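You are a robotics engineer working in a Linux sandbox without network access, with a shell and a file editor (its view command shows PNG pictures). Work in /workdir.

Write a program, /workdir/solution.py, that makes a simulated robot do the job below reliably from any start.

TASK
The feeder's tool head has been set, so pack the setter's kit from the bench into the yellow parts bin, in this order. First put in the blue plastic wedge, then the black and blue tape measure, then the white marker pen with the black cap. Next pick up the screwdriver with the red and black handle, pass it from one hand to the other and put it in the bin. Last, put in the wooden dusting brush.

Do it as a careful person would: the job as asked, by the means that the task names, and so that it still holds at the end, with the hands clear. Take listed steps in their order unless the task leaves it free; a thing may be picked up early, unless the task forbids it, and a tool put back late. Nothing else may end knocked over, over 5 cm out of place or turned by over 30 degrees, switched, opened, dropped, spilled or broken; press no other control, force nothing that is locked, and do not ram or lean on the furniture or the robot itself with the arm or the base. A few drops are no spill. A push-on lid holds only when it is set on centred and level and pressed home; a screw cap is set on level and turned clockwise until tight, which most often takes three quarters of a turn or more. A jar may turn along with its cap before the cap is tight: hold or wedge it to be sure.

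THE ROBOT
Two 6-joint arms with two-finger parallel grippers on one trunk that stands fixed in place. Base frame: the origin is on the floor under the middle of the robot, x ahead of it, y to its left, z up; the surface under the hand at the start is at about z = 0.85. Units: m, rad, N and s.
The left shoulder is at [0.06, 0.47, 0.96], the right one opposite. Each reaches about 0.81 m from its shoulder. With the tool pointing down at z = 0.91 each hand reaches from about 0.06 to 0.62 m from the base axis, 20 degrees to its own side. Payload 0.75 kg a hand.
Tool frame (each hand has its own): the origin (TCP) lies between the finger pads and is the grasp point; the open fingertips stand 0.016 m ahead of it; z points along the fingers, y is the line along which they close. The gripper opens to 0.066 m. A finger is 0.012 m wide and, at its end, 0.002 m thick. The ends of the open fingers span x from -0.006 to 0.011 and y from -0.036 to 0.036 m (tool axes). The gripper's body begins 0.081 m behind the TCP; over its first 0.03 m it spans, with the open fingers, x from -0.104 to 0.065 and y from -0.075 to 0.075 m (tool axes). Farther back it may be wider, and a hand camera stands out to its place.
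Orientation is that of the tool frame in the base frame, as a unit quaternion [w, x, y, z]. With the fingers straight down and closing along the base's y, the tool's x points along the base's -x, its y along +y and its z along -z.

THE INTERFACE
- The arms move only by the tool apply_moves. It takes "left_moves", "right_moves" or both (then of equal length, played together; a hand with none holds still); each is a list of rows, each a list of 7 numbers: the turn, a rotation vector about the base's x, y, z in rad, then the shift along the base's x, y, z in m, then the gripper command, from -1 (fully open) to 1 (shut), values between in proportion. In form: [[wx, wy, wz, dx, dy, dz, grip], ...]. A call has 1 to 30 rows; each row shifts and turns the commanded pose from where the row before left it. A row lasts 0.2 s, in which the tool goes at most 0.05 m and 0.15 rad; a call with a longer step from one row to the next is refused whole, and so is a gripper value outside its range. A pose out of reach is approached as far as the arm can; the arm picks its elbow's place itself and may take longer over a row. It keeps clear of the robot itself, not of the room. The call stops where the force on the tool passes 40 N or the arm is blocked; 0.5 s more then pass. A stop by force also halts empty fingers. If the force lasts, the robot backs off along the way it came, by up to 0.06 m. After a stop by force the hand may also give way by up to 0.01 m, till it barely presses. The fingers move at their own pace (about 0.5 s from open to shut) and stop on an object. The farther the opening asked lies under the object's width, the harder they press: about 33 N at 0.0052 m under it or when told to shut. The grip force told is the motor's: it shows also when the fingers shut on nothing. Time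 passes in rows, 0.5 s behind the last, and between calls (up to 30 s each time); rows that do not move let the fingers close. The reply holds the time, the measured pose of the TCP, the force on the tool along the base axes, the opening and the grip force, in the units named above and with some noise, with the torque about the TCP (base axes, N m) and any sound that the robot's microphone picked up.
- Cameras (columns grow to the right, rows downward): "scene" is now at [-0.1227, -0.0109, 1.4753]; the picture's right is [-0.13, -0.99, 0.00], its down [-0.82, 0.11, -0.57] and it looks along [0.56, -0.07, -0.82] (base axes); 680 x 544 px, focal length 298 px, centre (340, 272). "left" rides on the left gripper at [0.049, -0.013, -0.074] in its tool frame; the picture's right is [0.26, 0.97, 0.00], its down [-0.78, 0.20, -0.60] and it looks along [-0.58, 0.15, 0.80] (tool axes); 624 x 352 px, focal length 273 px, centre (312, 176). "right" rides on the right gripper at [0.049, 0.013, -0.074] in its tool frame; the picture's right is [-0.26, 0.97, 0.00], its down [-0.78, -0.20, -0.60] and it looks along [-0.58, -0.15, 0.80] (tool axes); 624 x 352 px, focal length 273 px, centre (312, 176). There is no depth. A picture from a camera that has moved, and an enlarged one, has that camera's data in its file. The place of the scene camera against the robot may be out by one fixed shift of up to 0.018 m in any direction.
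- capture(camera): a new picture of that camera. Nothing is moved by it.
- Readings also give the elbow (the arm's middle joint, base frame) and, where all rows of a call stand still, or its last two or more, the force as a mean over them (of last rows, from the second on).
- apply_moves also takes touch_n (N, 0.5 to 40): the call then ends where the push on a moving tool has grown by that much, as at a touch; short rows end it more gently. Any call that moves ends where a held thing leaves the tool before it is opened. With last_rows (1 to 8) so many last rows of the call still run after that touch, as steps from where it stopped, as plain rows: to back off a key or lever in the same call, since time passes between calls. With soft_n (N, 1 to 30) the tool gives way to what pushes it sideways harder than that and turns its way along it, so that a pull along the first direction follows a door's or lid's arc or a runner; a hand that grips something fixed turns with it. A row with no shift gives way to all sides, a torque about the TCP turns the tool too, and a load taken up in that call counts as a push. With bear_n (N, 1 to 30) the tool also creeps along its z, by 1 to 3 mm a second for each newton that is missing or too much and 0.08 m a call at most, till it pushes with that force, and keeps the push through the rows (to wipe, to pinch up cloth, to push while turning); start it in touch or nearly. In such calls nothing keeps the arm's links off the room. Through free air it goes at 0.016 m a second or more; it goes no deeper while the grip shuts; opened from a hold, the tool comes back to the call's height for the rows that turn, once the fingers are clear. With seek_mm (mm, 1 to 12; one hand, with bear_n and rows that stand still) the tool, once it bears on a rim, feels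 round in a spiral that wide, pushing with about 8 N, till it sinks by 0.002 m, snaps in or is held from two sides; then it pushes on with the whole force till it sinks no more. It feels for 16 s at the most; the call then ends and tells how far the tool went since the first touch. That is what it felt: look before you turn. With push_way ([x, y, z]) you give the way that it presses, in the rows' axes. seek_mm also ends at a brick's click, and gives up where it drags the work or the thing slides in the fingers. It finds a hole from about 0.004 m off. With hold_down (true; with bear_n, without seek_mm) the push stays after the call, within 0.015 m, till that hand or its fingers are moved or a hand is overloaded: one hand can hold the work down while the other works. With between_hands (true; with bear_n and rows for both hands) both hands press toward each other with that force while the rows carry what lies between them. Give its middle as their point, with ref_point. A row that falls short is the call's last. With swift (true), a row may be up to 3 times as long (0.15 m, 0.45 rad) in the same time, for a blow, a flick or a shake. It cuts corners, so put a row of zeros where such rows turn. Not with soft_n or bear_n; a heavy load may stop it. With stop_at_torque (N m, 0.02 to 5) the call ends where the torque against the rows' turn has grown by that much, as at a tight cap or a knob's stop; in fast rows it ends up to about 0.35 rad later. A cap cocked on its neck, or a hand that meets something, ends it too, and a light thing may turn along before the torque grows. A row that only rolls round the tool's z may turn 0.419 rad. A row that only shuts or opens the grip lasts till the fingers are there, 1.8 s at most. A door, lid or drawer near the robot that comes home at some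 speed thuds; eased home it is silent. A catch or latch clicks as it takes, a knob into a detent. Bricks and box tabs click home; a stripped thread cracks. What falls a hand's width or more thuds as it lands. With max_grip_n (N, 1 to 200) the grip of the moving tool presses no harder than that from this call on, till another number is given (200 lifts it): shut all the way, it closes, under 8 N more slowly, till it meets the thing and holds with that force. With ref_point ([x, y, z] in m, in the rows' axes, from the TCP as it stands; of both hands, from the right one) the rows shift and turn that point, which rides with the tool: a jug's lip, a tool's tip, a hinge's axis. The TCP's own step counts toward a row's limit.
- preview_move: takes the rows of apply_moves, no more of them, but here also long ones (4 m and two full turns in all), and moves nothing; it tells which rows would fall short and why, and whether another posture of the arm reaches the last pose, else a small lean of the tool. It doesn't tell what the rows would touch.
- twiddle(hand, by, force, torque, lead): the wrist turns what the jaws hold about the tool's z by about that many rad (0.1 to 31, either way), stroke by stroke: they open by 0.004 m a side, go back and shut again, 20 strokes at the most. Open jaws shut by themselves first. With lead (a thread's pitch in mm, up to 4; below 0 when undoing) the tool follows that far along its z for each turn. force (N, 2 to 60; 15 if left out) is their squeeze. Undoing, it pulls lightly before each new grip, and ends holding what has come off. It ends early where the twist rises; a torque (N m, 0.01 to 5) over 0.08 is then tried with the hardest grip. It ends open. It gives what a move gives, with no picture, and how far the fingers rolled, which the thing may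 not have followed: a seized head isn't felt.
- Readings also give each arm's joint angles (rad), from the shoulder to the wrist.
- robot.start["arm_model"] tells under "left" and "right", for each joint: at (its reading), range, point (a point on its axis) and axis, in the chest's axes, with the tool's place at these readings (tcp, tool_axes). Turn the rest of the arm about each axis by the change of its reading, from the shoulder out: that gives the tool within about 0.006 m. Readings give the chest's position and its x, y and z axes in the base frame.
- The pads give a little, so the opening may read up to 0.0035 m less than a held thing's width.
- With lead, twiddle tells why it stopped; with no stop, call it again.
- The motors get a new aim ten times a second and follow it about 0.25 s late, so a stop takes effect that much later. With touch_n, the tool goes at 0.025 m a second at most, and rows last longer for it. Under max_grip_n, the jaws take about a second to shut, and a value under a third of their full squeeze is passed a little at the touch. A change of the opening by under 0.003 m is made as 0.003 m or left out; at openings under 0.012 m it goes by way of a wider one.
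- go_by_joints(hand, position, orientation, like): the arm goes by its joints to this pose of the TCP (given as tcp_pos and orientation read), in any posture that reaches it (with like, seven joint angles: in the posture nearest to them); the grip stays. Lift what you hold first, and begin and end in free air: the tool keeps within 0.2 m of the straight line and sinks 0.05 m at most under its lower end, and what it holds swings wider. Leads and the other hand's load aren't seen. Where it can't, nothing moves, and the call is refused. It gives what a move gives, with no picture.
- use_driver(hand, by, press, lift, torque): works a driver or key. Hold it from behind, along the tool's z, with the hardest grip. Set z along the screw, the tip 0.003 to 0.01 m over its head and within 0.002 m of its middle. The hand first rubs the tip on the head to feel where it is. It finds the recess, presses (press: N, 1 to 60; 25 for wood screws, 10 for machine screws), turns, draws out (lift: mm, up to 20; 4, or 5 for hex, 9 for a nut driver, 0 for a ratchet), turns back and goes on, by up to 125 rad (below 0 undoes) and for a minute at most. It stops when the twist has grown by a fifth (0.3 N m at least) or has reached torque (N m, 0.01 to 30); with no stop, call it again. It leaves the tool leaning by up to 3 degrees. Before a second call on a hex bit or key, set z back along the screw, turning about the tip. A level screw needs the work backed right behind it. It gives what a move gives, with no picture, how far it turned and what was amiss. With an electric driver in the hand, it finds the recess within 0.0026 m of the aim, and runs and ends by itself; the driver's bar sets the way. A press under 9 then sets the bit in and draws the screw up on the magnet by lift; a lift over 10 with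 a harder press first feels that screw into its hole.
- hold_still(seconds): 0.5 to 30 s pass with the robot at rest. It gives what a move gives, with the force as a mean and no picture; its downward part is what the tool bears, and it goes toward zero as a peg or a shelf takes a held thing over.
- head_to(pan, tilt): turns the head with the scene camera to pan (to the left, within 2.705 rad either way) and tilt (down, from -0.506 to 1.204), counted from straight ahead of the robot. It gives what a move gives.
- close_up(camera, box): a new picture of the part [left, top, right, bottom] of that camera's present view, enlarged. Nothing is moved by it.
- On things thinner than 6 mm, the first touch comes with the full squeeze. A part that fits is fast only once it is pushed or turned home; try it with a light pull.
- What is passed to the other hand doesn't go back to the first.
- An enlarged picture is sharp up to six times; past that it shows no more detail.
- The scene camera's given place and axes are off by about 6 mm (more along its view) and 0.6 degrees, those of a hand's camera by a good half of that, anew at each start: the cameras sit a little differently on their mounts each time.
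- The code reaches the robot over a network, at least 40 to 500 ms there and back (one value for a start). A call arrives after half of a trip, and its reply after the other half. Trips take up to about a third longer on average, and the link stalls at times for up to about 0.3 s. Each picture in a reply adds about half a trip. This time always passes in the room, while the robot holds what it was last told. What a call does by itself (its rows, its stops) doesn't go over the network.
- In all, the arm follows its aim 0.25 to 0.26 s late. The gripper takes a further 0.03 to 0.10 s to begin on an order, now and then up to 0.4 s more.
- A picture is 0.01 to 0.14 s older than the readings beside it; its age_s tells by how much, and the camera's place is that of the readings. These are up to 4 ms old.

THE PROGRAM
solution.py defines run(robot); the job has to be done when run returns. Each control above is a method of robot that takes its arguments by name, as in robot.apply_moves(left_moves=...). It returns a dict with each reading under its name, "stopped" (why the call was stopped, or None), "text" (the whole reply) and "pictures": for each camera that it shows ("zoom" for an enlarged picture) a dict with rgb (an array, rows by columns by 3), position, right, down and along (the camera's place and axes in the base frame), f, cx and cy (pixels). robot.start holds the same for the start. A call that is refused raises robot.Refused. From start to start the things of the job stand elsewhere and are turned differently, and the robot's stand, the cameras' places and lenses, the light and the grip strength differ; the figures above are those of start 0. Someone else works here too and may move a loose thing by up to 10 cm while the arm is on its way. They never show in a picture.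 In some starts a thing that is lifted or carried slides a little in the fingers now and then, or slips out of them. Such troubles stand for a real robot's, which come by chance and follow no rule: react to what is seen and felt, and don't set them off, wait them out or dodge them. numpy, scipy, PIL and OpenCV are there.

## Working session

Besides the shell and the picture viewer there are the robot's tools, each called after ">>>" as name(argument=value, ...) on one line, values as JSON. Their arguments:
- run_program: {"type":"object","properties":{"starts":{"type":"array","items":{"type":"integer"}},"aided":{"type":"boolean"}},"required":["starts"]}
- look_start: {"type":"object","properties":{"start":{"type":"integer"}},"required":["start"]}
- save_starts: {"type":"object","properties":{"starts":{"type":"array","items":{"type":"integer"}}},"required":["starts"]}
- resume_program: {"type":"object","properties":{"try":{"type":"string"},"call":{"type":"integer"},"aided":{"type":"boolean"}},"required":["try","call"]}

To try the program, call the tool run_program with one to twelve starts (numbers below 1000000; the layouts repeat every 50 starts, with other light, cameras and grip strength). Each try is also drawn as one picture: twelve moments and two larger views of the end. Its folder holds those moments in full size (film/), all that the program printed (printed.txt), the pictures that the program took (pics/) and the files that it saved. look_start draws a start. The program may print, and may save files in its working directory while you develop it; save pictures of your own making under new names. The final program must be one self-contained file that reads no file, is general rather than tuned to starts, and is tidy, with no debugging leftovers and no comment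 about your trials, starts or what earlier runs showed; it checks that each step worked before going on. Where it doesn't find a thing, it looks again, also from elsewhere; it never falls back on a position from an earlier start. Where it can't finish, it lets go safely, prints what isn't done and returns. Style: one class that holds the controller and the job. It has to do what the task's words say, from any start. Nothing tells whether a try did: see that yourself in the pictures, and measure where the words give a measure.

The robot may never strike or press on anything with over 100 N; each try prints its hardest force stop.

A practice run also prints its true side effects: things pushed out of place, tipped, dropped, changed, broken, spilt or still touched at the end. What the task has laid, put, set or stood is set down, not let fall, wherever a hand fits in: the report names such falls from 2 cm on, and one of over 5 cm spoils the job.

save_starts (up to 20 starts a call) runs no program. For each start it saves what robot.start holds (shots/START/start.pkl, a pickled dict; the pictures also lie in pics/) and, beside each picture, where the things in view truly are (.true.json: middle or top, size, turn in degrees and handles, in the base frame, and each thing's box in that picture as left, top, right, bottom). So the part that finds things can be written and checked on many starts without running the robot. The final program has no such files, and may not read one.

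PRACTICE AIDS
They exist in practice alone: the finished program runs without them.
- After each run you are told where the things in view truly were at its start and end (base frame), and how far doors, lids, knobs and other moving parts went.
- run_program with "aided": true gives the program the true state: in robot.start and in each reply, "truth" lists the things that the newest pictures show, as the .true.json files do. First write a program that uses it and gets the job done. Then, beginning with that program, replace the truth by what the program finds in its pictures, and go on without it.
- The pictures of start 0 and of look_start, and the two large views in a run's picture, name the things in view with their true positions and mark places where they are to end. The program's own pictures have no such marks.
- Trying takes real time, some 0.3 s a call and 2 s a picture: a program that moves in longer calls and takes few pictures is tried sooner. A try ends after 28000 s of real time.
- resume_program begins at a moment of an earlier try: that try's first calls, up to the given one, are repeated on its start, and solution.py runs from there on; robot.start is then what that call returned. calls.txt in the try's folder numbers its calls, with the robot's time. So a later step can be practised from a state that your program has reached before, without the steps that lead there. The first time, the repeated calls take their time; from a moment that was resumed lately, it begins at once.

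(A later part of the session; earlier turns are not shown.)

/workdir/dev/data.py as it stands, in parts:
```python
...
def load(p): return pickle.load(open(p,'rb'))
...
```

>>> run_program(starts=[334,337,338,339,341,342,343,345,348,349,377,346], aided=false)

```text
start 334: the program ran to its end; ended at 458 s after 313 calls; force stops 2, the hardest at 40 N; side effects: none; picture: runs/053_start334/film.png
truly, at the start (base frame, m): pile wedge middle [0.445, 0.32, 0.861], turned -90.0 degrees; parts bin middle [0.394, 0.133, 0.912], turned 83.0 degrees; tape measure middle [0.313, -0.185, 0.883], turned 140.0 degrees; marker pen middle [0.277, 0.372, 0.859], turned 127.0 degrees; cross screwdriver middle [0.442, -0.207, 0.865], turned 90.0 degrees; dusting brush middle [0.524, 0.387, 0.873], turned 79.0 degrees; pile ticket middle [0.53, -0.4, 0.85], its own corners [[0.495, -0.335, 0.85], [0.489, -0.461, 0.85], [0.565, -0.465, 0.85], [0.571, -0.339, 0.851]], 100% lying open; ticket pad middle [0.55, -0.57, 0.855], turned -86.0 degrees; pile ticket middle [0.53, -0.25, 0.85], its own corners [[0.49, -0.188, 0.85], [0.494, -0.315, 0.85], [0.57, -0.312, 0.851], [0.566, -0.185, 0.85]], 100% lying open; sponge middle [0.63, 0.35, 0.866]
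truly, at the end (base frame, m): pile wedge middle [0.427, 0.145, 0.865], turned 173.0 degrees; parts bin middle [0.394, 0.134, 0.912], turned 83.0 degrees; tape measure middle [0.329, 0.172, 0.887], turned -69.0 degrees; marker pen middle [0.47, 0.118, 0.87], turned -122.0 degrees; cross screwdriver middle [0.4, 0.117, 0.874], turned -165.0 degrees; dusting brush middle [0.406, 0.147, 0.895], turned -154.0 degrees; pile ticket middle [0.53, -0.4, 0.85], its own corners [[0.495, -0.335, 0.85], [0.489, -0.461, 0.85], [0.565, -0.465, 0.85], [0.571, -0.339, 0.851]], 100% lying open; ticket pad middle [0.55, -0.57, 0.855], turned -86.0 degrees

start 337: the program ran to its end; ended at 739 s after 374 calls; force stops 0; side effects: none; picture: runs/053_start337/film.png
truly, at the start (base frame, m): pile wedge middle [0.49, 0.422, 0.861], turned 86.0 degrees; parts bin middle [0.588, 0.093, 0.912], turned 87.0 degrees; tape measure middle [0.43, -0.287, 0.883], turned -136.0 degrees; marker pen middle [0.341, 0.402, 0.859], turned 59.0 degrees; cross screwdriver middle [0.508, -0.149, 0.865], turned 95.0 degrees; dusting brush middle [0.623, 0.271, 0.873], turned -108.0 degrees
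truly, at the end (base frame, m): pile wedge middle [0.545, 0.096, 0.865], turned -46.0 degrees; parts bin middle [0.588, 0.093, 0.912], turned 87.0 degrees; tape measure middle [0.649, 0.059, 0.87], turned 84.0 degrees; marker pen middle [0.62, 0.102, 0.876], turned -126.0 degrees; cross screwdriver middle [0.59, 0.147, 0.882], turned 176.0 degrees; dusting brush middle [0.542, 0.099, 0.901], turned 142.0 degrees
truly, parts that move: spray bottle trigger turns from 0 (shut) to 20 (open) degrees: -0 at the start, -0 to -0 on the way, -0 at the end

start 338: the program ran to its end; ended at 573 s after 354 calls; force stops 0; side effects: none; picture: runs/053_start338/film.png
truly, at the start (base frame, m): pile wedge middle [0.411, 0.265, 0.861], turned 85.0 degrees; parts bin middle [0.436, 0.001, 0.912], turned -116.0 degrees; tape measure middle [0.29, -0.296, 0.883], turned -149.0 degrees; marker pen middle [0.305, 0.196, 0.859], turned 41.0 degrees; cross screwdriver middle [0.415, -0.383, 0.865], turned -102.0 degrees; dusting brush middle [0.522, 0.302, 0.873], turned -79.0 degrees
truly, at the end (base frame, m): pile wedge middle [0.407, 0.024, 0.865], turned 154.0 degrees; parts bin middle [0.434, 0.0, 0.912], turned -116.0 degrees; tape measure middle [0.525, -0.014, 0.887], turned 77.0 degrees; marker pen middle [0.483, -0.016, 0.864], turned -86.0 degrees; cross screwdriver middle [0.414, -0.021, 0.875], turned -50.0 degrees; dusting brush middle [0.462, -0.008, 0.89], turned 98.0 degrees; pile ticket middle [0.53, -0.5, 0.85], its own corners [[0.495, -0.435, 0.85], [0.489, -0.562, 0.85], [0.565, -0.566, 0.85], [0.571, -0.439, 0.851]], 100% lying open; pile ticket middle [0.53, -0.35, 0.85], its own corners [[0.49, -0.288, 0.85], [0.494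, -0.415, 0.85], [0.57, -0.412, 0.851], [0.566, -0.285, 0.85]], 100% lying open
truly, parts that move: spray bottle trigger turns from 0 (shut) to 20 (open) degrees: -0 at the start, -0 to -0 on the way, -0 at the end

start 339: the program ran to its end; ended at 596 s after 348 calls; force stops 0; side effects: none; picture: runs/053_start339/film.png
truly, at the start (base frame, m): pile wedge middle [0.474, 0.222, 0.861], turned -78.0 degrees; parts bin middle [0.482, -0.042, 0.912], turned -156.0 degrees; tape measure middle [0.431, -0.271, 0.883], turned -141.0 degrees; marker pen middle [0.321, 0.199, 0.859], turned -151.0 degrees; cross screwdriver middle [0.382, -0.353, 0.865], turned -9.0 degrees; dusting brush middle [0.592, 0.231, 0.873], turned -79.0 degrees
truly, at the end (base frame, m): pile wedge middle [0.471, -0.012, 0.865], turned -115.0 degrees; parts bin middle [0.481, -0.041, 0.912], turned -156.0 degrees; tape measure middle [0.484, -0.113, 0.887], turned 25.0 degrees; marker pen middle [0.471, 0.021, 0.873], turned -20.0 degrees; cross screwdriver middle [0.497, -0.028, 0.879], turned -43.0 degrees; dusting brush middle [0.471, -0.039, 0.896], turned -27.0 degrees

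start 341: the program ran to its end; ended at 566 s after 322 calls; force stops 0; side effects: none; picture: runs/053_start341/film.png
truly, at the start (base frame, m): pile wedge middle [0.518, 0.257, 0.861], turned 140.0 degrees; parts bin middle [0.406, -0.073, 0.912], turned 111.0 degrees; tape measure middle [0.359, -0.366, 0.883], turned -163.0 degrees; marker pen middle [0.376, 0.127, 0.859], turned 152.0 degrees; cross screwdriver middle [0.545, -0.42, 0.865], turned 87.0 degrees; dusting brush middle [0.648, 0.206, 0.873], turned 86.0 degrees
truly, at the end (base frame, m): pile wedge middle [0.376, -0.083, 0.865], turned -34.0 degrees; parts bin middle [0.406, -0.072, 0.912], turned 110.0 degrees; tape measure middle [0.502, -0.07, 0.887], turned 117.0 degrees; marker pen middle [0.4, -0.063, 0.875], turned -116.0 degrees; cross screwdriver middle [0.38, -0.055, 0.883], turned 49.0 degrees; dusting brush middle [0.441, -0.06, 0.891], turned -114.0 degrees

start 342: the program ran to its end; ended at 481 s after 311 calls; force stops 0; side effects: none; picture: runs/053_start342/film.png
truly, at the start (base frame, m): pile wedge middle [0.377, 0.402, 0.861], turned 115.0 degrees; parts bin middle [0.314, 0.027, 0.912], turned -41.0 degrees; tape measure middle [0.292, -0.342, 0.883], turned 122.0 degrees; marker pen middle [0.264, 0.403, 0.859], turned -92.0 degrees; cross screwdriver middle [0.375, -0.218, 0.865], turned 31.0 degrees; dusting brush middle [0.478, 0.218, 0.873], turned -13.0 degrees; pile ticket middle [0.53, -0.45, 0.85], its own corners [[0.495, -0.385, 0.85], [0.489, -0.511, 0.85], [0.565, -0.515, 0.85], [0.571, -0.389, 0.851]], 100% lying open; pile ticket middle [0.53, -0.3, 0.85], its own corners [[0.49, -0.238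, 0.85], [0.494, -0.365, 0.85], [0.57, -0.362, 0.851], [0.566, -0.235, 0.85]], 100% lying open; ticket pad middle [0.55, -0.62, 0.855], turned -86.0 degrees
truly, at the end (base frame, m): pile wedge middle [0.333, 0.056, 0.865], turned -132.0 degrees; parts bin middle [0.314, 0.027, 0.912], turned -41.0 degrees; tape measure middle [0.236, -0.02, 0.887], turned -37.0 degrees; marker pen middle [0.365, 0.081, 0.869], turned -17.0 degrees; cross screwdriver middle [0.365, -0.003, 0.877], turned -125.0 degrees; dusting brush middle [0.341, 0.052, 0.899], turned 88.0 degrees; pile ticket middle [0.53, -0.45, 0.85], its own corners [[0.495, -0.385, 0.85], [0.489, -0.511, 0.85], [0.565, -0.515, 0.85], [0.571, -0.389, 0.851]], 100% lying open; wiping cloth middle [0.567, 0.548, 0.851], its own corners [[0.461, 0.668, 0.851], [0.464, 0.431, 0.851], [0.665, 0.431, 0.851], [0.662, 0.668, 0.851]], 100% lying open
truly, parts that move: spray bottle trigger turns from 0 (shut) to 20 (open) degrees: -0 at the start, -0 to -0 on the way, -0 at the end

start 343: the program ran to its end; ended at 503 s after 309 calls; force stops 0; side effects: none; picture: runs/053_start343/film.png
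truly, at the start (base frame, m): pile wedge middle [0.414, 0.16, 0.861], turned -149.0 degrees; parts bin middle [0.293, -0.037, 0.912], turned 168.0 degrees; tape measure middle [0.245, -0.333, 0.883], turned 162.0 degrees; marker pen middle [0.276, 0.305, 0.859], turned 108.0 degrees; cross screwdriver middle [0.437, -0.237, 0.865], turned 82.0 degrees; dusting brush middle [0.484, 0.261, 0.873], turned -166.0 degrees; pile ticket middle [0.53, -0.3, 0.85], its own corners [[0.49, -0.238, 0.85], [0.494, -0.365, 0.85], [0.57, -0.362, 0.851], [0.566, -0.235, 0.85]], 100% lying open
truly, at the end (base frame, m): pile wedge middle [0.291, 0.003, 0.865], turned -101.0 degrees; parts bin middle [0.293, -0.037, 0.912], turned 168.0 degrees; tape measure middle [0.248, -0.121, 0.887], turned -10.0 degrees; marker pen middle [0.303, 0.037, 0.871], turned 14.0 degrees; cross screwdriver middle [0.316, -0.038, 0.877], turned -94.0 degrees; dusting brush middle [0.292, -0.051, 0.899], turned -62.0 degrees; pile ticket middle [0.53, -0.45, 0.85], its own corners [[0.495, -0.385, 0.85], [0.489, -0.512, 0.85], [0.565, -0.516, 0.85], [0.571, -0.389, 0.851]], 100% lying open

start 345: the program ran to its end; ended at 568 s after 315 calls; force stops 0; side effects: none; picture: runs/053_start345/film.png
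truly, at the start (base frame, m): pile wedge middle [0.391, 0.164, 0.861], turned -18.0 degrees; parts bin middle [0.34, -0.035, 0.912], turned 58.0 degrees; tape measure middle [0.262, -0.232, 0.883], turned -99.0 degrees; marker pen middle [0.338, 0.331, 0.859], turned -1.0 degrees; cross screwdriver middle [0.438, -0.31, 0.865], turned 74.0 degrees; dusting brush middle [0.49, 0.308, 0.873], turned 40.0 degrees; pile ticket middle [0.53, -0.5, 0.85], its own corners [[0.495, -0.435, 0.85], [0.489, -0.561, 0.85], [0.565, -0.565, 0.85], [0.571, -0.439, 0.851]], 100% lying open; pile ticket middle [0.53, -0.35, 0.85], its own corners [[0.49, -0.288, 0.85], [0.494, -0.415, 0.85], [0.57, -0.412, 0.851], [0.566, -0.285, 0.85]], 100% lying open; ticket pad middle [0.55, -0.67, 0.855], turned -86.0 degrees
truly, at the end (base frame, m): pile wedge middle [0.308, -0.029, 0.865], turned 147.0 degrees; parts bin middle [0.34, -0.036, 0.912], turned 58.0 degrees; tape measure middle [0.398, -0.1, 0.887], turned 74.0 degrees; marker pen middle [0.369, -0.042, 0.865], turned 92.0 degrees; cross screwdriver middle [0.354, -0.015, 0.879], turned -38.0 degrees; dusting brush middle [0.35, -0.046, 0.898], turned 24.0 degrees; pile ticket middle [0.53, -0.5, 0.85], its own corners [[0.495, -0.435, 0.85], [0.489, -0.561, 0.85], [0.565, -0.565, 0.85], [0.571, -0.439, 0.851]], 100% lying open; pile ticket middle [0.53, -0.35, 0.85], its own corners [[0.49, -0.288, 0.85], [0.494, -0.415, 0.85], [0.57, -0.412, 0.851], [0.566, -0.285, 0.85]], 100% lying open; wiping cloth middle [0.567, 0.498, 0.851], its own corners [[0.461, 0.618, 0.851], [0.464, 0.381, 0.851], [0.665, 0.381, 0.851], [0.662, 0.618, 0.851]], 100% lying open

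start 348: the program ran to its end; ended at 594 s after 412 calls; force stops 0; side effects: pile wedge was let fall 2 cm into its place; picture: runs/053_start348/film.png
truly, at the start (base frame, m): pile wedge middle [0.57, 0.142, 0.861], turned 166.0 degrees; parts bin middle [0.448, -0.08, 0.912], turned 32.0 degrees; tape measure middle [0.412, -0.301, 0.883], turned 175.0 degrees; marker pen middle [0.496, 0.297, 0.859], turned 55.0 degrees; cross screwdriver middle [0.523, -0.342, 0.865], turned -84.0 degrees; dusting brush middle [0.616, 0.29, 0.873], turned -109.0 degrees
truly, at the end (base frame, m): pile wedge middle [0.423, -0.054, 0.865], turned -34.0 degrees; parts bin middle [0.451, -0.075, 0.912], turned 30.0 degrees; tape measure middle [0.426, 0.016, 0.887], turned -145.0 degrees; marker pen middle [0.425, -0.058, 0.878], turned -22.0 degrees; dusting brush middle [0.442, -0.119, 0.904], turned -41.0 degrees
truly, parts that move: spray bottle trigger turns from 0 (shut) to 20 (open) degrees: -0 at the start, -0 to -0 on the way, -0 at the end

start 349: the program ran to its end; ended at 602 s after 354 calls; force stops 0; side effects: none; picture: runs/053_start349/film.png
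truly, at the start (base frame, m): pile wedge middle [0.479, 0.267, 0.861], turned -81.0 degrees; parts bin middle [0.347, -0.116, 0.912], turned 20.0 degrees; tape measure middle [0.356, -0.302, 0.883], turned 99.0 degrees; marker pen middle [0.372, 0.351, 0.859], turned -58.0 degrees; cross screwdriver middle [0.462, -0.364, 0.865], turned -60.0 degrees; dusting brush middle [0.547, 0.115, 0.873], turned -54.0 degrees
truly, at the end (base frame, m): pile wedge middle [0.32, -0.091, 0.865], turned -48.0 degrees; parts bin middle [0.347, -0.115, 0.912], turned 20.0 degrees; tape measure middle [0.399, -0.178, 0.887], turned 12.0 degrees; marker pen middle [0.334, -0.064, 0.875], turned 76.0 degrees; cross screwdriver middle [0.3, -0.118, 0.872], turned -78.0 degrees; dusting brush middle [0.359, -0.087, 0.893], turned 81.0 degrees
truly, parts that move: spray bottle trigger turns from 0 (shut) to 20 (open) degrees: -0 at the start, -0 to -0 on the way, -0 at the end

start 377: the program ran to its end; ended at 760 s after 460 calls; force stops 0; side effects: none; picture: runs/053_start377/film.png
truly, at the start (base frame, m): pile wedge middle [0.434, 0.116, 0.861], turned 84.0 degrees; parts bin middle [0.527, -0.09, 0.912], turned -68.0 degrees; tape measure middle [0.307, -0.352, 0.883], turned -76.0 degrees; marker pen middle [0.33, 0.373, 0.859], turned 96.0 degrees; cross screwdriver middle [0.505, -0.332, 0.865], turned 85.0 degrees; dusting brush middle [0.581, 0.293, 0.873], turned 79.0 degrees
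truly, at the end (base frame, m): pile wedge middle [0.491, -0.112, 0.865], turned -158.0 degrees; parts bin middle [0.525, -0.085, 0.912], turned -68.0 degrees; tape measure middle [0.555, -0.053, 0.873], turned 128.0 degrees; marker pen middle [0.613, -0.049, 0.862], turned -71.0 degrees; cross screwdriver middle [0.501, -0.091, 0.881], turned 164.0 degrees; dusting brush middle [0.48, -0.108, 0.903], turned -27.0 degrees

start 346: the program ran to its end; ended at 538 s after 325 calls; force stops 0; side effects: none; picture: runs/053_start346/film.png
truly, at the start (base frame, m): pile wedge middle [0.485, 0.442, 0.861], turned 162.0 degrees; parts bin middle [0.398, 0.043, 0.912], turned -93.0 degrees; tape measure middle [0.396, -0.313, 0.883], turned -131.0 degrees; marker pen middle [0.426, 0.318, 0.859], turned 112.0 degrees; cross screwdriver middle [0.529, -0.114, 0.865], turned 164.0 degrees; dusting brush middle [0.706, 0.258, 0.873], turned -1.0 degrees
truly, at the end (base frame, m): pile wedge middle [0.358, 0.053, 0.865], turned -2.0 degrees; parts bin middle [0.398, 0.043, 0.912], turned -93.0 degrees; tape measure middle [0.451, 0.065, 0.883], turned -90.0 degrees; marker pen middle [0.321, 0.042, 0.871], turned 112.0 degrees; cross screwdriver middle [0.396, 0.013, 0.877], turned -26.0 degrees; dusting brush middle [0.432, 0.017, 0.902], turned -15.0 degrees
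```

```bash
cd /workdir/runs; ls 053_start348 | head; ls 053_start348/pics | tail -4; ls 053_start348/film; sed -n 1,3p 053_start348/calls.txt | cut -c1-260; echo; for d in 053_*; do echo "$d printed: $(cat $d/printed.txt | wc -c) bytes; stops: $(grep -c -i 'left the tool' $d/calls.txt)"; done; grep -h -i -E "stop|thud|sound" 053_*/calls.txt | cut -c1-200 | head -20
```

```text
calls.txt
film
film.png
pics
printed.txt
solution.py
451_right.json
451_right.png
454_zoom.json
454_zoom.png
00_0s.png
01_32s.png
02_69s.png
03_99s.png
04_126s.png
05_159s.png
06_202s.png
07_250s.png
08_316s.png
09_420s.png
10_502s.png
11_594s.png
1 0.8 s go_by_joints
2 4.0 s apply_moves
3 4.8 s go_by_joints

053_start334 printed: 0 bytes; stops: 0
053_start337 printed: 0 bytes; stops: 0
053_start338 printed: 0 bytes; stops: 0
053_start339 printed: 0 bytes; stops: 0
053_start341 printed: 0 bytes; stops: 0
053_start342 printed: 0 bytes; stops: 0
053_start343 printed: 0 bytes; stops: 0
053_start345 printed: 0 bytes; stops: 0
053_start346 printed: 0 bytes; stops: 0
053_start348 printed: 0 bytes; stops: 0
053_start349 printed: 0 bytes; stops: 0
053_start377 printed: 0 bytes; stops: 0
```

```bash
cat > /tmp/inb.py <<'EOF'
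import numpy as np
E={334:((.394,.134,83),[(.427,.145,.865),(.329,.172,.887),(.47,.118,.87),(.4,.117,.874),(.406,.147,.895)]),
337:((.588,.093,87),[(.545,.096,.865),(.649,.059,.87),(.62,.102,.876),(.59,.147,.882),(.542,.099,.901)]),
338:((.434,0,-116),[(.407,.024,.865),(.525,-.014,.887),(.483,-.016,.864),(.414,-.021,.875),(.462,-.008,.89)]),
339:((.481,-.041,-156),[(.471,-.012,.865),(.484,-.113,.887),(.471,.021,.873),(.497,-.028,.879),(.471,-.039,.896)]),
341:((.406,-.072,110),[(.376,-.083,.865),(.502,-.07,.887),(.4,-.063,.875),(.38,-.055,.883),(.441,-.06,.891)]),
342:((.314,.027,-41),[(.333,.056,.865),(.236,-.02,.887),(.365,.081,.869),(.365,-.003,.877),(.341,.052,.899)]),
343:((.293,-.037,168),[(.291,.003,.865),(.248,-.121,.887),(.303,.037,.871),(.316,-.038,.877),(.292,-.051,.899)]),
345:((.34,-.036,58),[(.308,-.029,.865),(.398,-.1,.887),(.369,-.042,.865),(.354,-.015,.879),(.35,-.046,.898)]),
348:((.451,-.075,30),[(.423,-.054,.865),(.426,.016,.887),(.425,-.058,.878),(.442,-.119,.904)]),
349:((.347,-.115,20),[(.32,-.091,.865),(.399,-.178,.887),(.334,-.064,.875),(.3,-.118,.872),(.359,-.087,.893)]),
377:((.525,-.085,-68),[(.491,-.112,.865),(.555,-.053,.873),(.613,-.049,.862),(.501,-.091,.881),(.48,-.108,.903)]),
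346:((.398,.043,-93),[(.358,.053,.865),(.451,.065,.883),(.321,.042,.871),(.396,.013,.877),(.432,.017,.902)])}
for s,((x,y,a),T) in E.items():
    a=np.radians(a); R=np.array([[np.cos(a),np.sin(a)],[-np.sin(a),np.cos(a)]]); T=np.array(T); L=np.abs((T[:,:2]-[x,y])@R.T)
    print(s,len(T),'max |across| %.0f of 71, |along| %.0f of 114, top middle %.3f'%(*(1000*L.max(0)),T[:,2].max()))
EOF
python3 /tmp/inb.py
```

```text
334 5 max |across| 30 of 71, |along| 77 of 114, top middle 0.895
337 5 max |across| 54 of 71, |along| 63 of 114, top middle 0.901
338 5 max |across| 28 of 71, |along| 88 of 114, top middle 0.890
339 5 max |across| 27 of 71, |along| 67 of 114, top middle 0.896
341 5 max |across| 31 of 71, |along| 91 of 114, top middle 0.891
342 5 max |across| 58 of 71, |along| 87 of 114, top middle 0.899
343 5 max |across| 27 of 71, |along| 92 of 114, top middle 0.899
345 5 max |across| 25 of 71, |along| 83 of 114, top middle 0.898
348 4 max |across| 30 of 71, |along| 91 of 114, top middle 0.904
349 5 max |across| 45 of 71, |along| 77 of 114, top middle 0.893
377 5 max |across| 18 of 71, |along| 95 of 114, top middle 0.903
346 5 max |across| 30 of 71, |along| 77 of 114, top middle 0.902
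```

View /workdir/runs/053_start348/film.png

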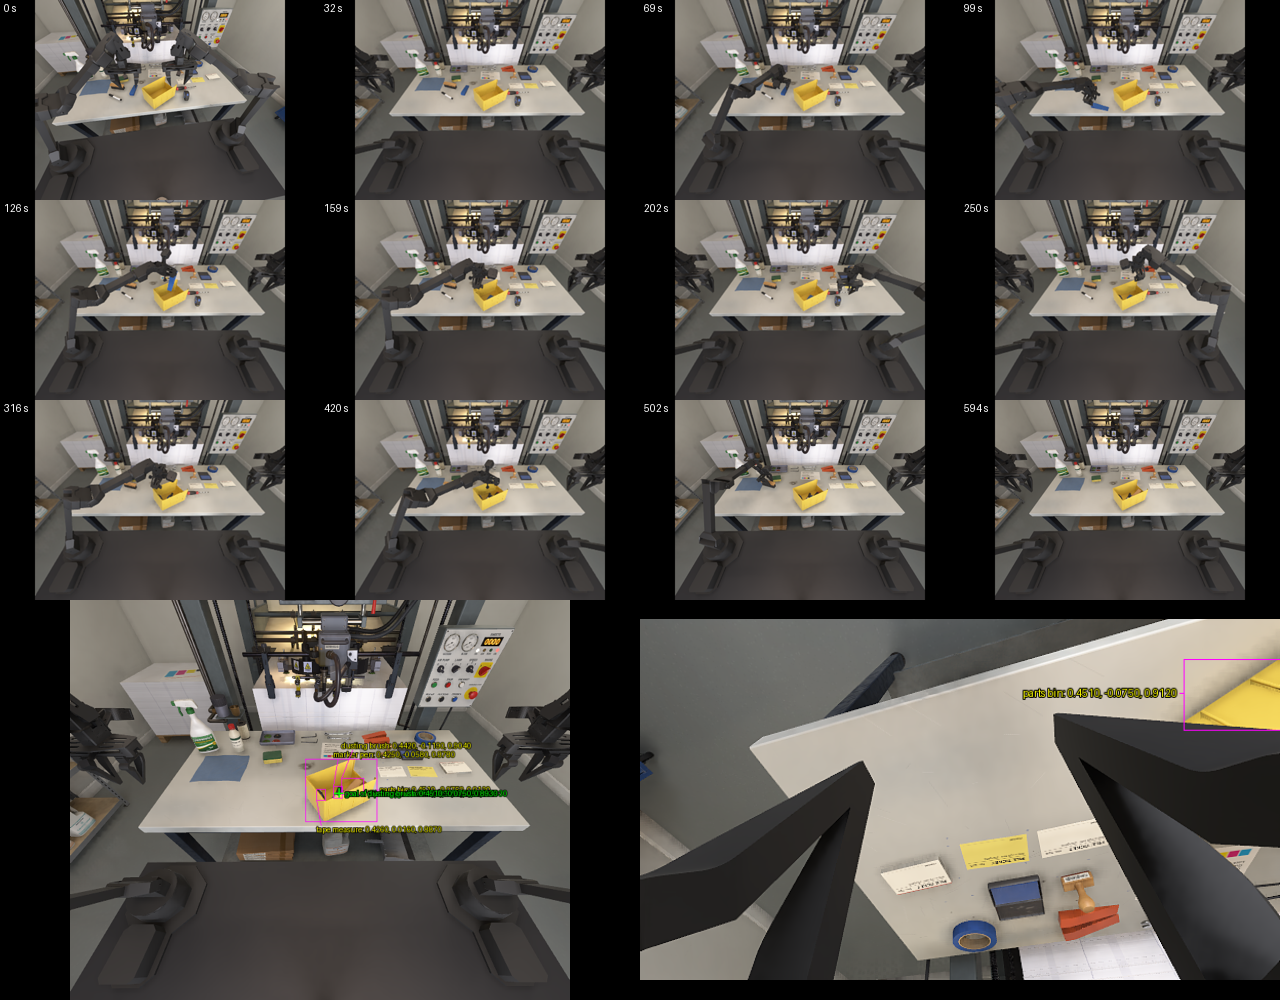

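```bash
cd /workdir; cat > dev/t_final.py <<'EOF'
import glob,json,sys,cv2,numpy as np
run=sys.argv[1]; P,E=[],[]
def tile(f,txt):
    im=cv2.resize(cv2.imread(f[:-4]+'png'),(400,226),interpolation=cv2.INTER_AREA); cv2.putText(im,txt,(3,15),0,.55,(0,255,255),1); return im
for d in sorted(glob.glob('runs/%s_*'%run)):
    F=sorted(glob.glob(d+'/pics/*.json')); J=[json.load(open(f)) for f in F]; src=[f.split('_')[-1][:-5] for f in F]
    H=[i for i in range(3,len(F)) if src[i] in('left','right')]
    passes=[b for a,b in zip(H,H[1:]) if b==a+1 and src[a]!=src[b] and J[b]['position'][2]<1.12 and np.linalg.norm(np.subtract(J[a]['position'],J[b]['position']))<0.3]
    surveys=sum(src[i]==src[i+1]=='zoom' and src[i-1] in ('left','right','zoom') and J[i]['f']<700 and J[i+1]['f']<700 for i in range(6,len(F)-1))
    print(d[-3:],'pass looks',[F[i].split('/')[-1][:-5] for i in passes],'later surveys',surveys)
    P.append(tile(F[passes[-1]],d[-3:]+' '+src[passes[-1]]) if passes else np.zeros((226,400,3),np.uint8))
    if d.endswith('348'): E=[cv2.imread(F[i][:-4]+'png') for i in H[-2:]]
sheet=np.vstack([np.hstack(P[k:k+3]) for k in range(0,len(P),3)])
if E: sheet=np.vstack([sheet,cv2.resize(np.hstack(E),(1200,338))])
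cv2.imwrite('tmp/a.png',sheet)
EOF
python3 dev/t_final.py 053
```

```text
334 pass looks ['251_left'] later surveys 0
337 pass looks ['307_left'] later surveys 1
338 pass looks ['289_left'] later surveys 2
339 pass looks ['292_left'] later surveys 2
341 pass looks ['242_left'] later surveys 0
342 pass looks ['248_left'] later surveys 0
343 pass looks ['241_left'] later surveys 0
345 pass looks ['242_left'] later surveys 0
346 pass looks [] later surveys 0
348 pass looks ['276_left'] later surveys 1
349 pass looks ['249_left'] later surveys 0
377 pass looks ['361_left'] later surveys 1
```

View /workdir/tmp/a.png

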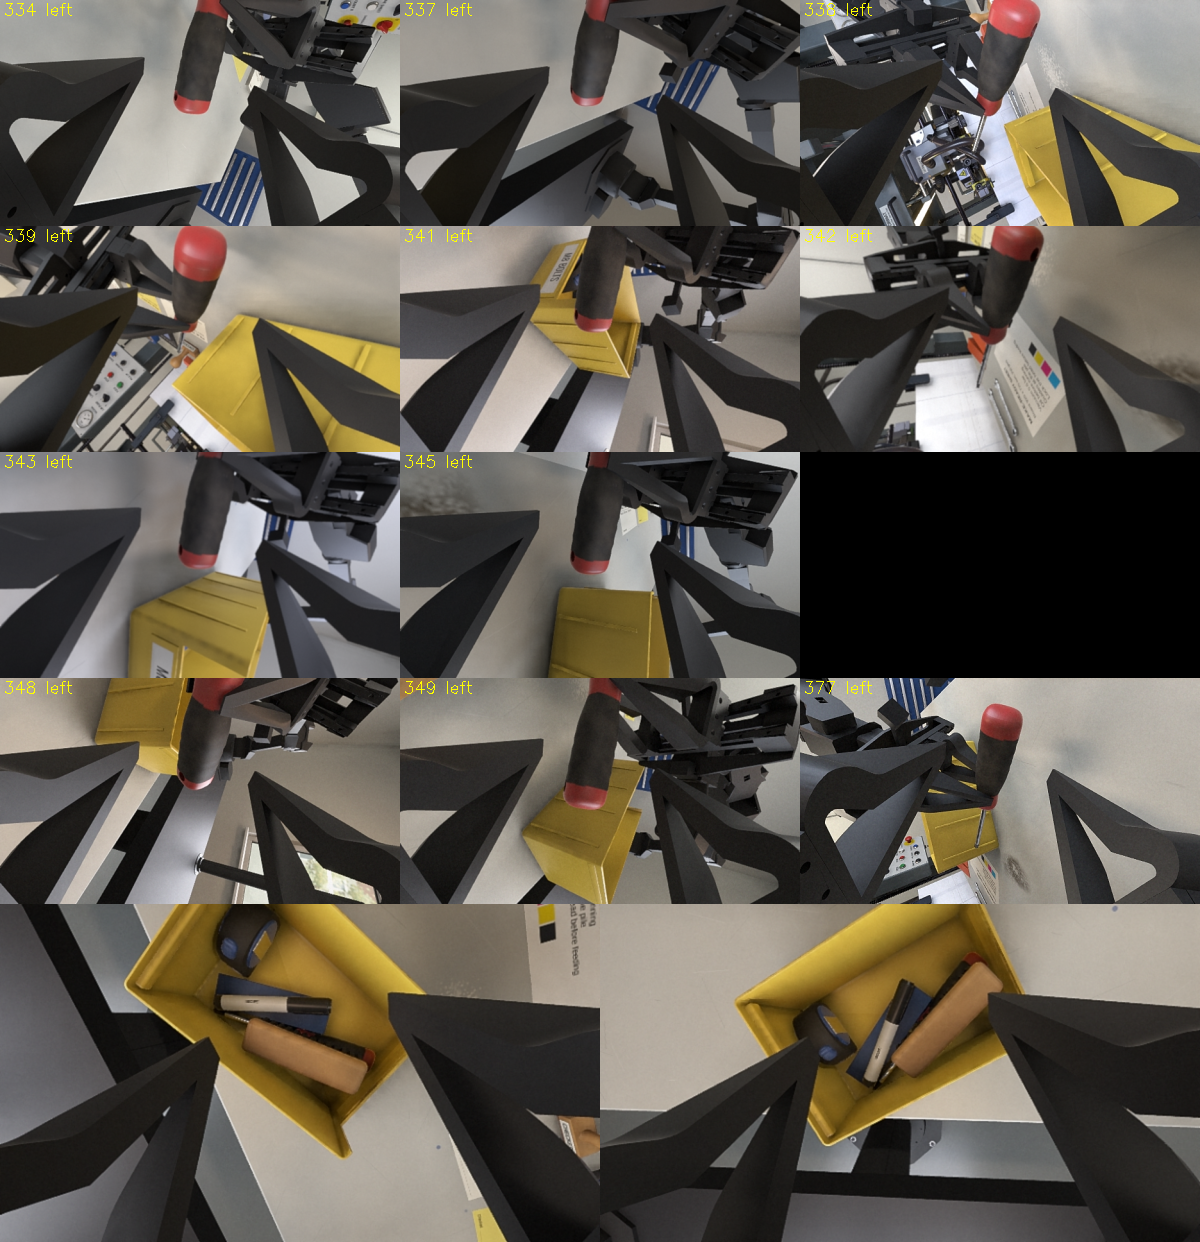

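```bash
cd /workdir; cat > dev/t_final2.py <<'EOF'
import glob,json,sys,cv2,numpy as np
def tile(f,txt,w=240):
    im=cv2.imread(f[:-4]+'png'); im=cv2.resize(im,(w,round(w*.6)),interpolation=cv2.INTER_AREA); cv2.putText(im,txt,(3,13),0,.42,(0,255,255),1); return im
rows=[]
for d in sorted(glob.glob('runs/053_*')):
    F=sorted(glob.glob(d+'/pics/*.json')); J=[json.load(open(f)) for f in F]; src=[f.split('_')[-1][:-5] for f in F]
    nm=lambda i:d[-3:]+' '+F[i].split('/')[-1][:-5]
    if d.endswith('346'):
        H=[i for i in range(3,len(F)) if src[i] in('left','right')]
        b=[b for a,b in zip(H,H[1:]) if b==a+1 and src[a]=='right' and src[b]=='left'][-1]
        rows.insert(0,[tile(F[i],nm(i)) for i in (b-2,b-1,b,b+1,b+2)])
    for i in range(6,len(F)-1):
        if src[i]==src[i+1]=='zoom' and J[i]['f']<700 and J[i+1]['f']<700:
            after=next(k for k in range(i+2,len(F)) if src[k]!='zoom')
            rows.append([tile(F[k],nm(k)) for k in (i-2,i-1,i,i+1,after)])
cv2.imwrite('tmp/a.png',np.vstack([np.hstack(r) for r in rows]))
EOF
python3 dev/t_final2.py
```

```text
(no output)
```

View /workdir/tmp/a.png

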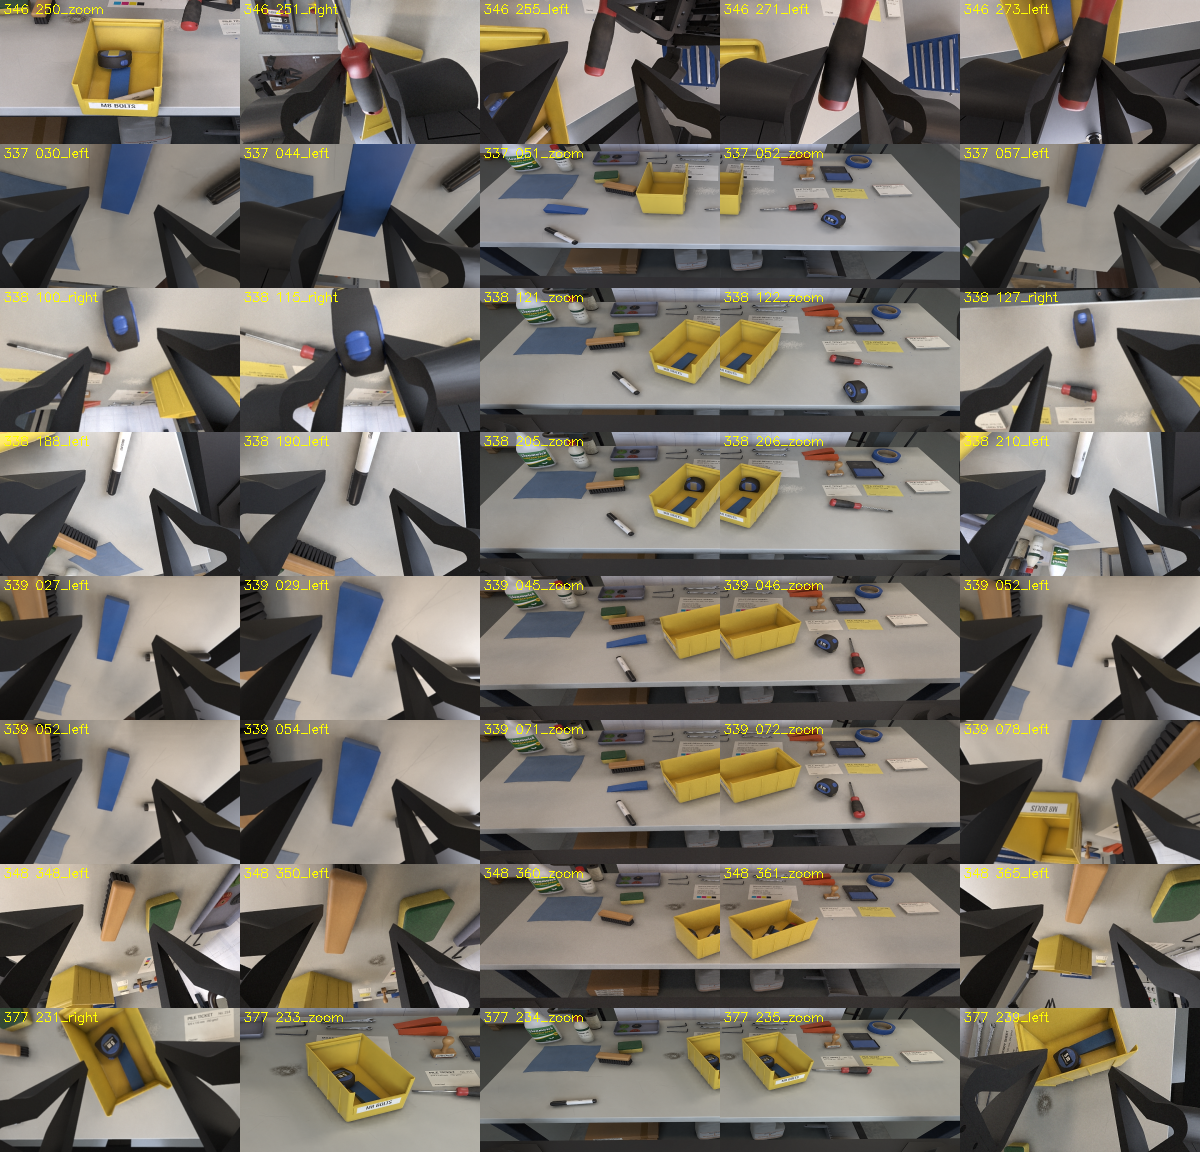

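>>> run_program(starts=[400,402,409,411,413,414,417,420,424,432,435,447], aided=false)

```text
start 400: the program ran to its end; ended at 570 s after 350 calls; force stops 0; side effects: none; picture: runs/054_start400/film.png
truly, at the start (base frame, m): pile wedge middle [0.396, 0.224, 0.861], turned 5.0 degrees; parts bin middle [0.402, -0.069, 0.912], turned 25.0 degrees; tape measure middle [0.366, -0.259, 0.883], turned -43.0 degrees; marker pen middle [0.26, 0.243, 0.859], turned -126.0 degrees; cross screwdriver middle [0.367, -0.378, 0.865], turned 179.0 degrees; dusting brush middle [0.535, 0.206, 0.873], turned -85.0 degrees
truly, at the end (base frame, m): parts bin middle [0.404, -0.069, 0.912], turned 26.0 degrees; tape measure middle [0.46, -0.118, 0.887], turned -154.0 degrees; marker pen middle [0.391, -0.017, 0.874], turned -108.0 degrees; cross screwdriver middle [0.392, -0.039, 0.886], turned 152.0 degrees; dusting brush middle [0.39, -0.117, 0.897], turned 109.0 degrees; pile ticket middle [0.53, -0.5, 0.85], its own corners [[0.495, -0.435, 0.85], [0.489, -0.562, 0.85], [0.565, -0.566, 0.85], [0.571, -0.439, 0.851]], 100% lying open; pile ticket middle [0.53, -0.35, 0.85], its own corners [[0.49, -0.288, 0.85], [0.494, -0.415, 0.85], [0.57, -0.412, 0.851], [0.566, -0.285, 0.85]], 100% lying open

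start 402: the program ran to its end; ended at 694 s after 386 calls; force stops 0; side effects: pile wedge was let fall 2 cm into its place; picture: runs/054_start402/film.png
truly, at the start (base frame, m): pile wedge middle [0.582, 0.199, 0.861], turned -137.0 degrees; parts bin middle [0.48, 0.05, 0.912], turned -90.0 degrees; tape measure middle [0.464, -0.08, 0.883], turned 121.0 degrees; marker pen middle [0.395, 0.377, 0.859], turned 142.0 degrees; cross screwdriver middle [0.474, -0.181, 0.865], turned -175.0 degrees; dusting brush middle [0.579, 0.408, 0.873], turned 7.0 degrees
truly, at the end (base frame, m): pile wedge middle [0.44, 0.058, 0.865], turned -178.0 degrees; parts bin middle [0.481, 0.05, 0.912], turned -90.0 degrees; tape measure middle [0.509, 0.083, 0.874], turned -107.0 degrees; marker pen middle [0.457, 0.009, 0.864], turned -5.0 degrees; cross screwdriver middle [0.474, 0.045, 0.876], turned -20.0 degrees; dusting brush middle [0.469, 0.024, 0.896], turned -7.0 degrees

start 409: the program ran to its end; ended at 692 s after 447 calls; force stops 0; side effects: pile wedge was let fall 4 cm into its place; picture: runs/054_start409/film.png
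truly, at the start (base frame, m): pile wedge middle [0.512, 0.211, 0.861], turned -99.0 degrees; parts bin middle [0.512, -0.066, 0.912], turned 102.0 degrees; tape measure middle [0.411, -0.39, 0.883], turned -4.0 degrees; marker pen middle [0.378, 0.325, 0.859], turned 78.0 degrees; cross screwdriver middle [0.513, -0.309, 0.865], turned -93.0 degrees; dusting brush middle [0.553, 0.345, 0.873], turned -32.0 degrees
truly, at the end (base frame, m): parts bin middle [0.512, -0.066, 0.912], turned 102.0 degrees; tape measure middle [0.576, -0.082, 0.873], turned 99.0 degrees; marker pen middle [0.534, -0.06, 0.869], turned -96.0 degrees; cross screwdriver middle [0.476, -0.074, 0.881], turned 154.0 degrees; dusting brush middle [0.5, -0.048, 0.897], turned -18.0 degrees
truly, parts that move: vacuum knob turns from 0 (shut) to 180 (open) degrees: 180 at the start, 180 to 180 on the way, 180 at the end; centre blower collar turns from 0 (shut) to 180 (open) degrees: 90 at the start, 90 to 90 on the way, 90 at the end; left separator foot knob turns from 0 (shut) to 180 (open) degrees: 0 at the start, 0 to 0 on the way, 0 at the end; spray bottle trigger turns from 0 (shut) to 20 (open) degrees: -0 at the start, -0 to -0 on the way, -0 at the end

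start 411: the program ran to its end; ended at 619 s after 343 calls; force stops 0; side effects: none; picture: runs/054_start411/film.png
truly, at the start (base frame, m): pile wedge middle [0.528, 0.279, 0.861], turned 160.0 degrees; parts bin middle [0.428, -0.086, 0.912], turned -7.0 degrees; tape measure middle [0.415, -0.302, 0.883], turned -89.0 degrees; marker pen middle [0.428, 0.16, 0.859], turned -135.0 degrees; cross screwdriver middle [0.583, -0.318, 0.865], turned 100.0 degrees; dusting brush middle [0.676, 0.278, 0.873], turned -59.0 degrees
truly, at the end (base frame, m): pile wedge middle [0.444, -0.063, 0.865], turned 92.0 degrees; parts bin middle [0.428, -0.086, 0.912], turned -7.0 degrees; tape measure middle [0.44, -0.169, 0.887], turned -12.0 degrees; marker pen middle [0.417, -0.111, 0.867], turned -37.0 degrees; cross screwdriver middle [0.423, -0.066, 0.877], turned 124.0 degrees; dusting brush middle [0.435, -0.08, 0.912], turned -61.0 degrees

start 413: the program ran to its end; ended at 715 s after 506 calls; force stops 0; side effects: none; picture: runs/054_start413/film.png
truly, at the start (base frame, m): pile wedge middle [0.368, 0.326, 0.861], turned 141.0 degrees; parts bin middle [0.502, -0.08, 0.912], turned -23.0 degrees; tape measure middle [0.268, -0.301, 0.883], turned -79.0 degrees; marker pen middle [0.348, 0.186, 0.859], turned 1.0 degrees; cross screwdriver middle [0.405, -0.338, 0.865], turned -125.0 degrees; dusting brush middle [0.551, 0.183, 0.873], turned -83.0 degrees
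truly, at the end (base frame, m): pile wedge middle [0.499, -0.058, 0.865], turned -110.0 degrees; parts bin middle [0.501, -0.078, 0.912], turned -22.0 degrees; tape measure middle [0.447, -0.143, 0.887], turned -15.0 degrees; cross screwdriver middle [0.505, -0.049, 0.881], turned 100.0 degrees; dusting brush middle [0.523, -0.034, 0.901], turned 29.0 degrees; pile ticket middle [0.53, -0.5, 0.85], its own corners [[0.495, -0.435, 0.85], [0.489, -0.561, 0.85], [0.565, -0.565, 0.85], [0.571, -0.439, 0.851]], 100% lying open; pile ticket middle [0.53, -0.35, 0.85], its own corners [[0.49, -0.288, 0.85], [0.494, -0.415, 0.85], [0.57, -0.412, 0.851], [0.566, -0.285, 0.85]], 100% lying open; wiping cloth middle [0.567, 0.498, 0.851], its own corners [[0.461, 0.618, 0.851], [0.464, 0.381, 0.851], [0.665, 0.381, 0.851], [0.662, 0.618, 0.851]], 100% lying open
truly, parts that move: right separator foot knob turns from 0 (shut) to 180 (open) degrees: 0 at the start, 0 to 0 on the way, 0 at the end

start 414: the program ran to its end; ended at 716 s after 419 calls; force stops 0; side effects: none; picture: runs/054_start414/film.png
truly, at the start (base frame, m): pile wedge middle [0.4, 0.379, 0.861], turned 167.0 degrees; parts bin middle [0.465, -0.076, 0.912], turned -27.0 degrees; tape measure middle [0.301, -0.321, 0.883], turned 149.0 degrees; marker pen middle [0.416, 0.175, 0.859], turned -8.0 degrees; cross screwdriver middle [0.418, -0.441, 0.865], turned -114.0 degrees; dusting brush middle [0.525, 0.207, 0.873], turned -91.0 degrees; pile ticket middle [0.53, -0.3, 0.85], its own corners [[0.49, -0.238, 0.85], [0.494, -0.365, 0.85], [0.57, -0.362, 0.851], [0.566, -0.235, 0.85]], 100% lying open
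truly, at the end (base frame, m): parts bin middle [0.465, -0.076, 0.912], turned -27.0 degrees; tape measure middle [0.405, -0.138, 0.887], turned -22.0 degrees; cross screwdriver middle [0.496, -0.085, 0.884], turned -115.0 degrees; dusting brush middle [0.473, -0.042, 0.89], turned -94.0 degrees; pile ticket middle [0.53, -0.45, 0.85], its own corners [[0.495, -0.385, 0.85], [0.489, -0.511, 0.85], [0.565, -0.515, 0.85], [0.571, -0.389, 0.851]], 100% lying open

start 417: the program ran to its end; ended at 609 s after 321 calls; force stops 0; side effects: none; picture: runs/054_start417/film.png
truly, at the start (base frame, m): pile wedge middle [0.446, 0.322, 0.861], turned -62.0 degrees; parts bin middle [0.533, -0.008, 0.912], turned 12.0 degrees; tape measure middle [0.482, -0.251, 0.883], turned 112.0 degrees; marker pen middle [0.336, 0.119, 0.859], turned 90.0 degrees; cross screwdriver middle [0.444, -0.439, 0.865], turned 133.0 degrees; dusting brush middle [0.615, 0.234, 0.873], turned 104.0 degrees
truly, at the end (base frame, m): pile wedge middle [0.517, 0.031, 0.865], turned -36.0 degrees; parts bin middle [0.533, -0.008, 0.912], turned 12.0 degrees; tape measure middle [0.527, -0.074, 0.887], turned 17.0 degrees; marker pen middle [0.538, -0.034, 0.863], turned -13.0 degrees; cross screwdriver middle [0.522, 0.014, 0.881], turned 145.0 degrees; dusting brush middle [0.483, 0.011, 0.896], turned 103.0 degrees

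start 420: the program ran to its end; ended at 1007 s after 513 calls; force stops 0; side effects: none; picture: runs/054_start420/film.png
truly, at the start (base frame, m): pile wedge middle [0.51, 0.334, 0.861], turned -90.0 degrees; parts bin middle [0.525, -0.025, 0.912], turned 122.0 degrees; tape measure middle [0.366, -0.312, 0.883], turned -17.0 degrees; marker pen middle [0.359, 0.356, 0.859], turned -166.0 degrees; cross screwdriver middle [0.55, -0.3, 0.865], turned -90.0 degrees; dusting brush middle [0.69, 0.402, 0.873], turned -179.0 degrees
truly, at the end (base frame, m): pile wedge middle [0.488, -0.048, 0.875], turned -58.0 degrees; parts bin middle [0.526, -0.026, 0.912], turned 122.0 degrees; tape measure middle [0.553, 0.027, 0.87], turned 120.0 degrees; marker pen middle [0.529, -0.009, 0.865], turned 161.0 degrees; cross screwdriver middle [0.521, -0.016, 0.878], turned 4.0 degrees; dusting brush middle [0.544, -0.038, 0.906], turned -160.0 degrees
truly, parts that move: spray bottle trigger turns from 0 (shut) to 20 (open) degrees: -0 at the start, -0 to -0 on the way, -0 at the end

start 424: the program ran to its end; ended at 957 s after 584 calls; force stops 2, the hardest at 40 N; side effects: none; picture: runs/054_start424/film.png
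truly, at the start (base frame, m): pile wedge middle [0.477, 0.384, 0.861], turned 116.0 degrees; parts bin middle [0.563, -0.051, 0.912], turned -6.0 degrees; tape measure middle [0.363, -0.165, 0.883], turned 26.0 degrees; marker pen middle [0.527, 0.233, 0.859], turned -116.0 degrees; cross screwdriver middle [0.52, -0.315, 0.865], turned -66.0 degrees; dusting brush middle [0.634, 0.317, 0.873], turned -97.0 degrees
truly, at the end (base frame, m): pile wedge middle [0.595, -0.009, 0.865], turned 36.0 degrees; parts bin middle [0.597, 0.009, 0.912], turned -4.0 degrees; tape measure middle [0.602, -0.069, 0.893], turned 81.0 degrees; cross screwdriver middle [0.596, 0.038, 0.882], turned 128.0 degrees; dusting brush middle [0.591, -0.015, 0.912], turned -30.0 degrees
truly, parts that move: right separator foot knob turns from 0 (shut) to 180 (open) degrees: 0 at the start, 0 to 0 on the way, 0 at the end

start 432: the program ran to its end; ended at 1001 s after 569 calls; force stops 0; side effects: none; picture: runs/054_start432/film.png
truly, at the start (base frame, m): pile wedge middle [0.452, 0.36, 0.861], turned 156.0 degrees; parts bin middle [0.603, -0.039, 0.912], turned 19.0 degrees; tape measure middle [0.481, -0.293, 0.883], turned -122.0 degrees; marker pen middle [0.472, 0.212, 0.859], turned 111.0 degrees; cross screwdriver middle [0.55, -0.3, 0.865], turned -90.0 degrees; dusting brush middle [0.649, 0.221, 0.873], turned 98.0 degrees
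truly, at the end (base frame, m): pile wedge middle [0.613, -0.077, 0.876], turned 17.0 degrees; parts bin middle [0.605, -0.043, 0.912], turned 17.0 degrees; tape measure middle [0.644, -0.111, 0.887], turned 18.0 degrees; marker pen middle [0.595, -0.059, 0.881], turned 158.0 degrees; cross screwdriver middle [0.599, -0.046, 0.89], turned -118.0 degrees; dusting brush middle [0.584, 0.023, 0.885], turned 42.0 degrees
truly, parts that move: spray bottle trigger turns from 0 (shut) to 20 (open) degrees: -0 at the start, -0 to -0 on the way, -0 at the end

start 435: the program ran to its end; ended at 556 s after 373 calls; force stops 0; side effects: none; picture: runs/054_start435/film.png
truly, at the start (base frame, m): pile wedge middle [0.434, 0.332, 0.861], turned 139.0 degrees; parts bin middle [0.426, -0.063, 0.912], turned -65.0 degrees; tape measure middle [0.333, -0.292, 0.883], turned -91.0 degrees; marker pen middle [0.284, 0.345, 0.859], turned 91.0 degrees; cross screwdriver middle [0.49, -0.331, 0.865], turned -105.0 degrees; dusting brush middle [0.562, 0.249, 0.873], turned 97.0 degrees
truly, at the end (base frame, m): pile wedge middle [0.415, -0.075, 0.865], turned 160.0 degrees; parts bin middle [0.426, -0.063, 0.912], turned -65.0 degrees; tape measure middle [0.523, -0.052, 0.887], turned 116.0 degrees; marker pen middle [0.473, -0.059, 0.868], turned 71.0 degrees; cross screwdriver middle [0.431, -0.079, 0.875], turned 49.0 degrees; dusting brush middle [0.415, -0.049, 0.887], turned -139.0 degrees

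start 447: the program ran to its end; ended at 607 s after 383 calls; force stops 0; side effects: none; picture: runs/054_start447/film.png
truly, at the start (base frame, m): pile wedge middle [0.442, 0.15, 0.861], turned -136.0 degrees; parts bin middle [0.439, -0.014, 0.912], turned -85.0 degrees; tape measure middle [0.387, -0.198, 0.883], turned 35.0 degrees; marker pen middle [0.396, 0.341, 0.859], turned -121.0 degrees; cross screwdriver middle [0.464, -0.384, 0.865], turned -35.0 degrees; dusting brush middle [0.657, 0.12, 0.873], turned -127.0 degrees
truly, at the end (base frame, m): pile wedge middle [0.449, -0.077, 0.865], turned 179.0 degrees; parts bin middle [0.484, -0.065, 0.912], turned -85.0 degrees; tape measure middle [0.573, -0.027, 0.887], turned 90.0 degrees; marker pen middle [0.512, -0.076, 0.867], turned 56.0 degrees; cross screwdriver middle [0.467, -0.068, 0.877], turned 41.0 degrees; dusting brush middle [0.529, -0.074, 0.895], turned -26.0 degrees
truly, parts that move: spray bottle trigger turns from 0 (shut) to 20 (open) degrees: -0 at the start, -0 to -0 on the way, -0 at the end
```

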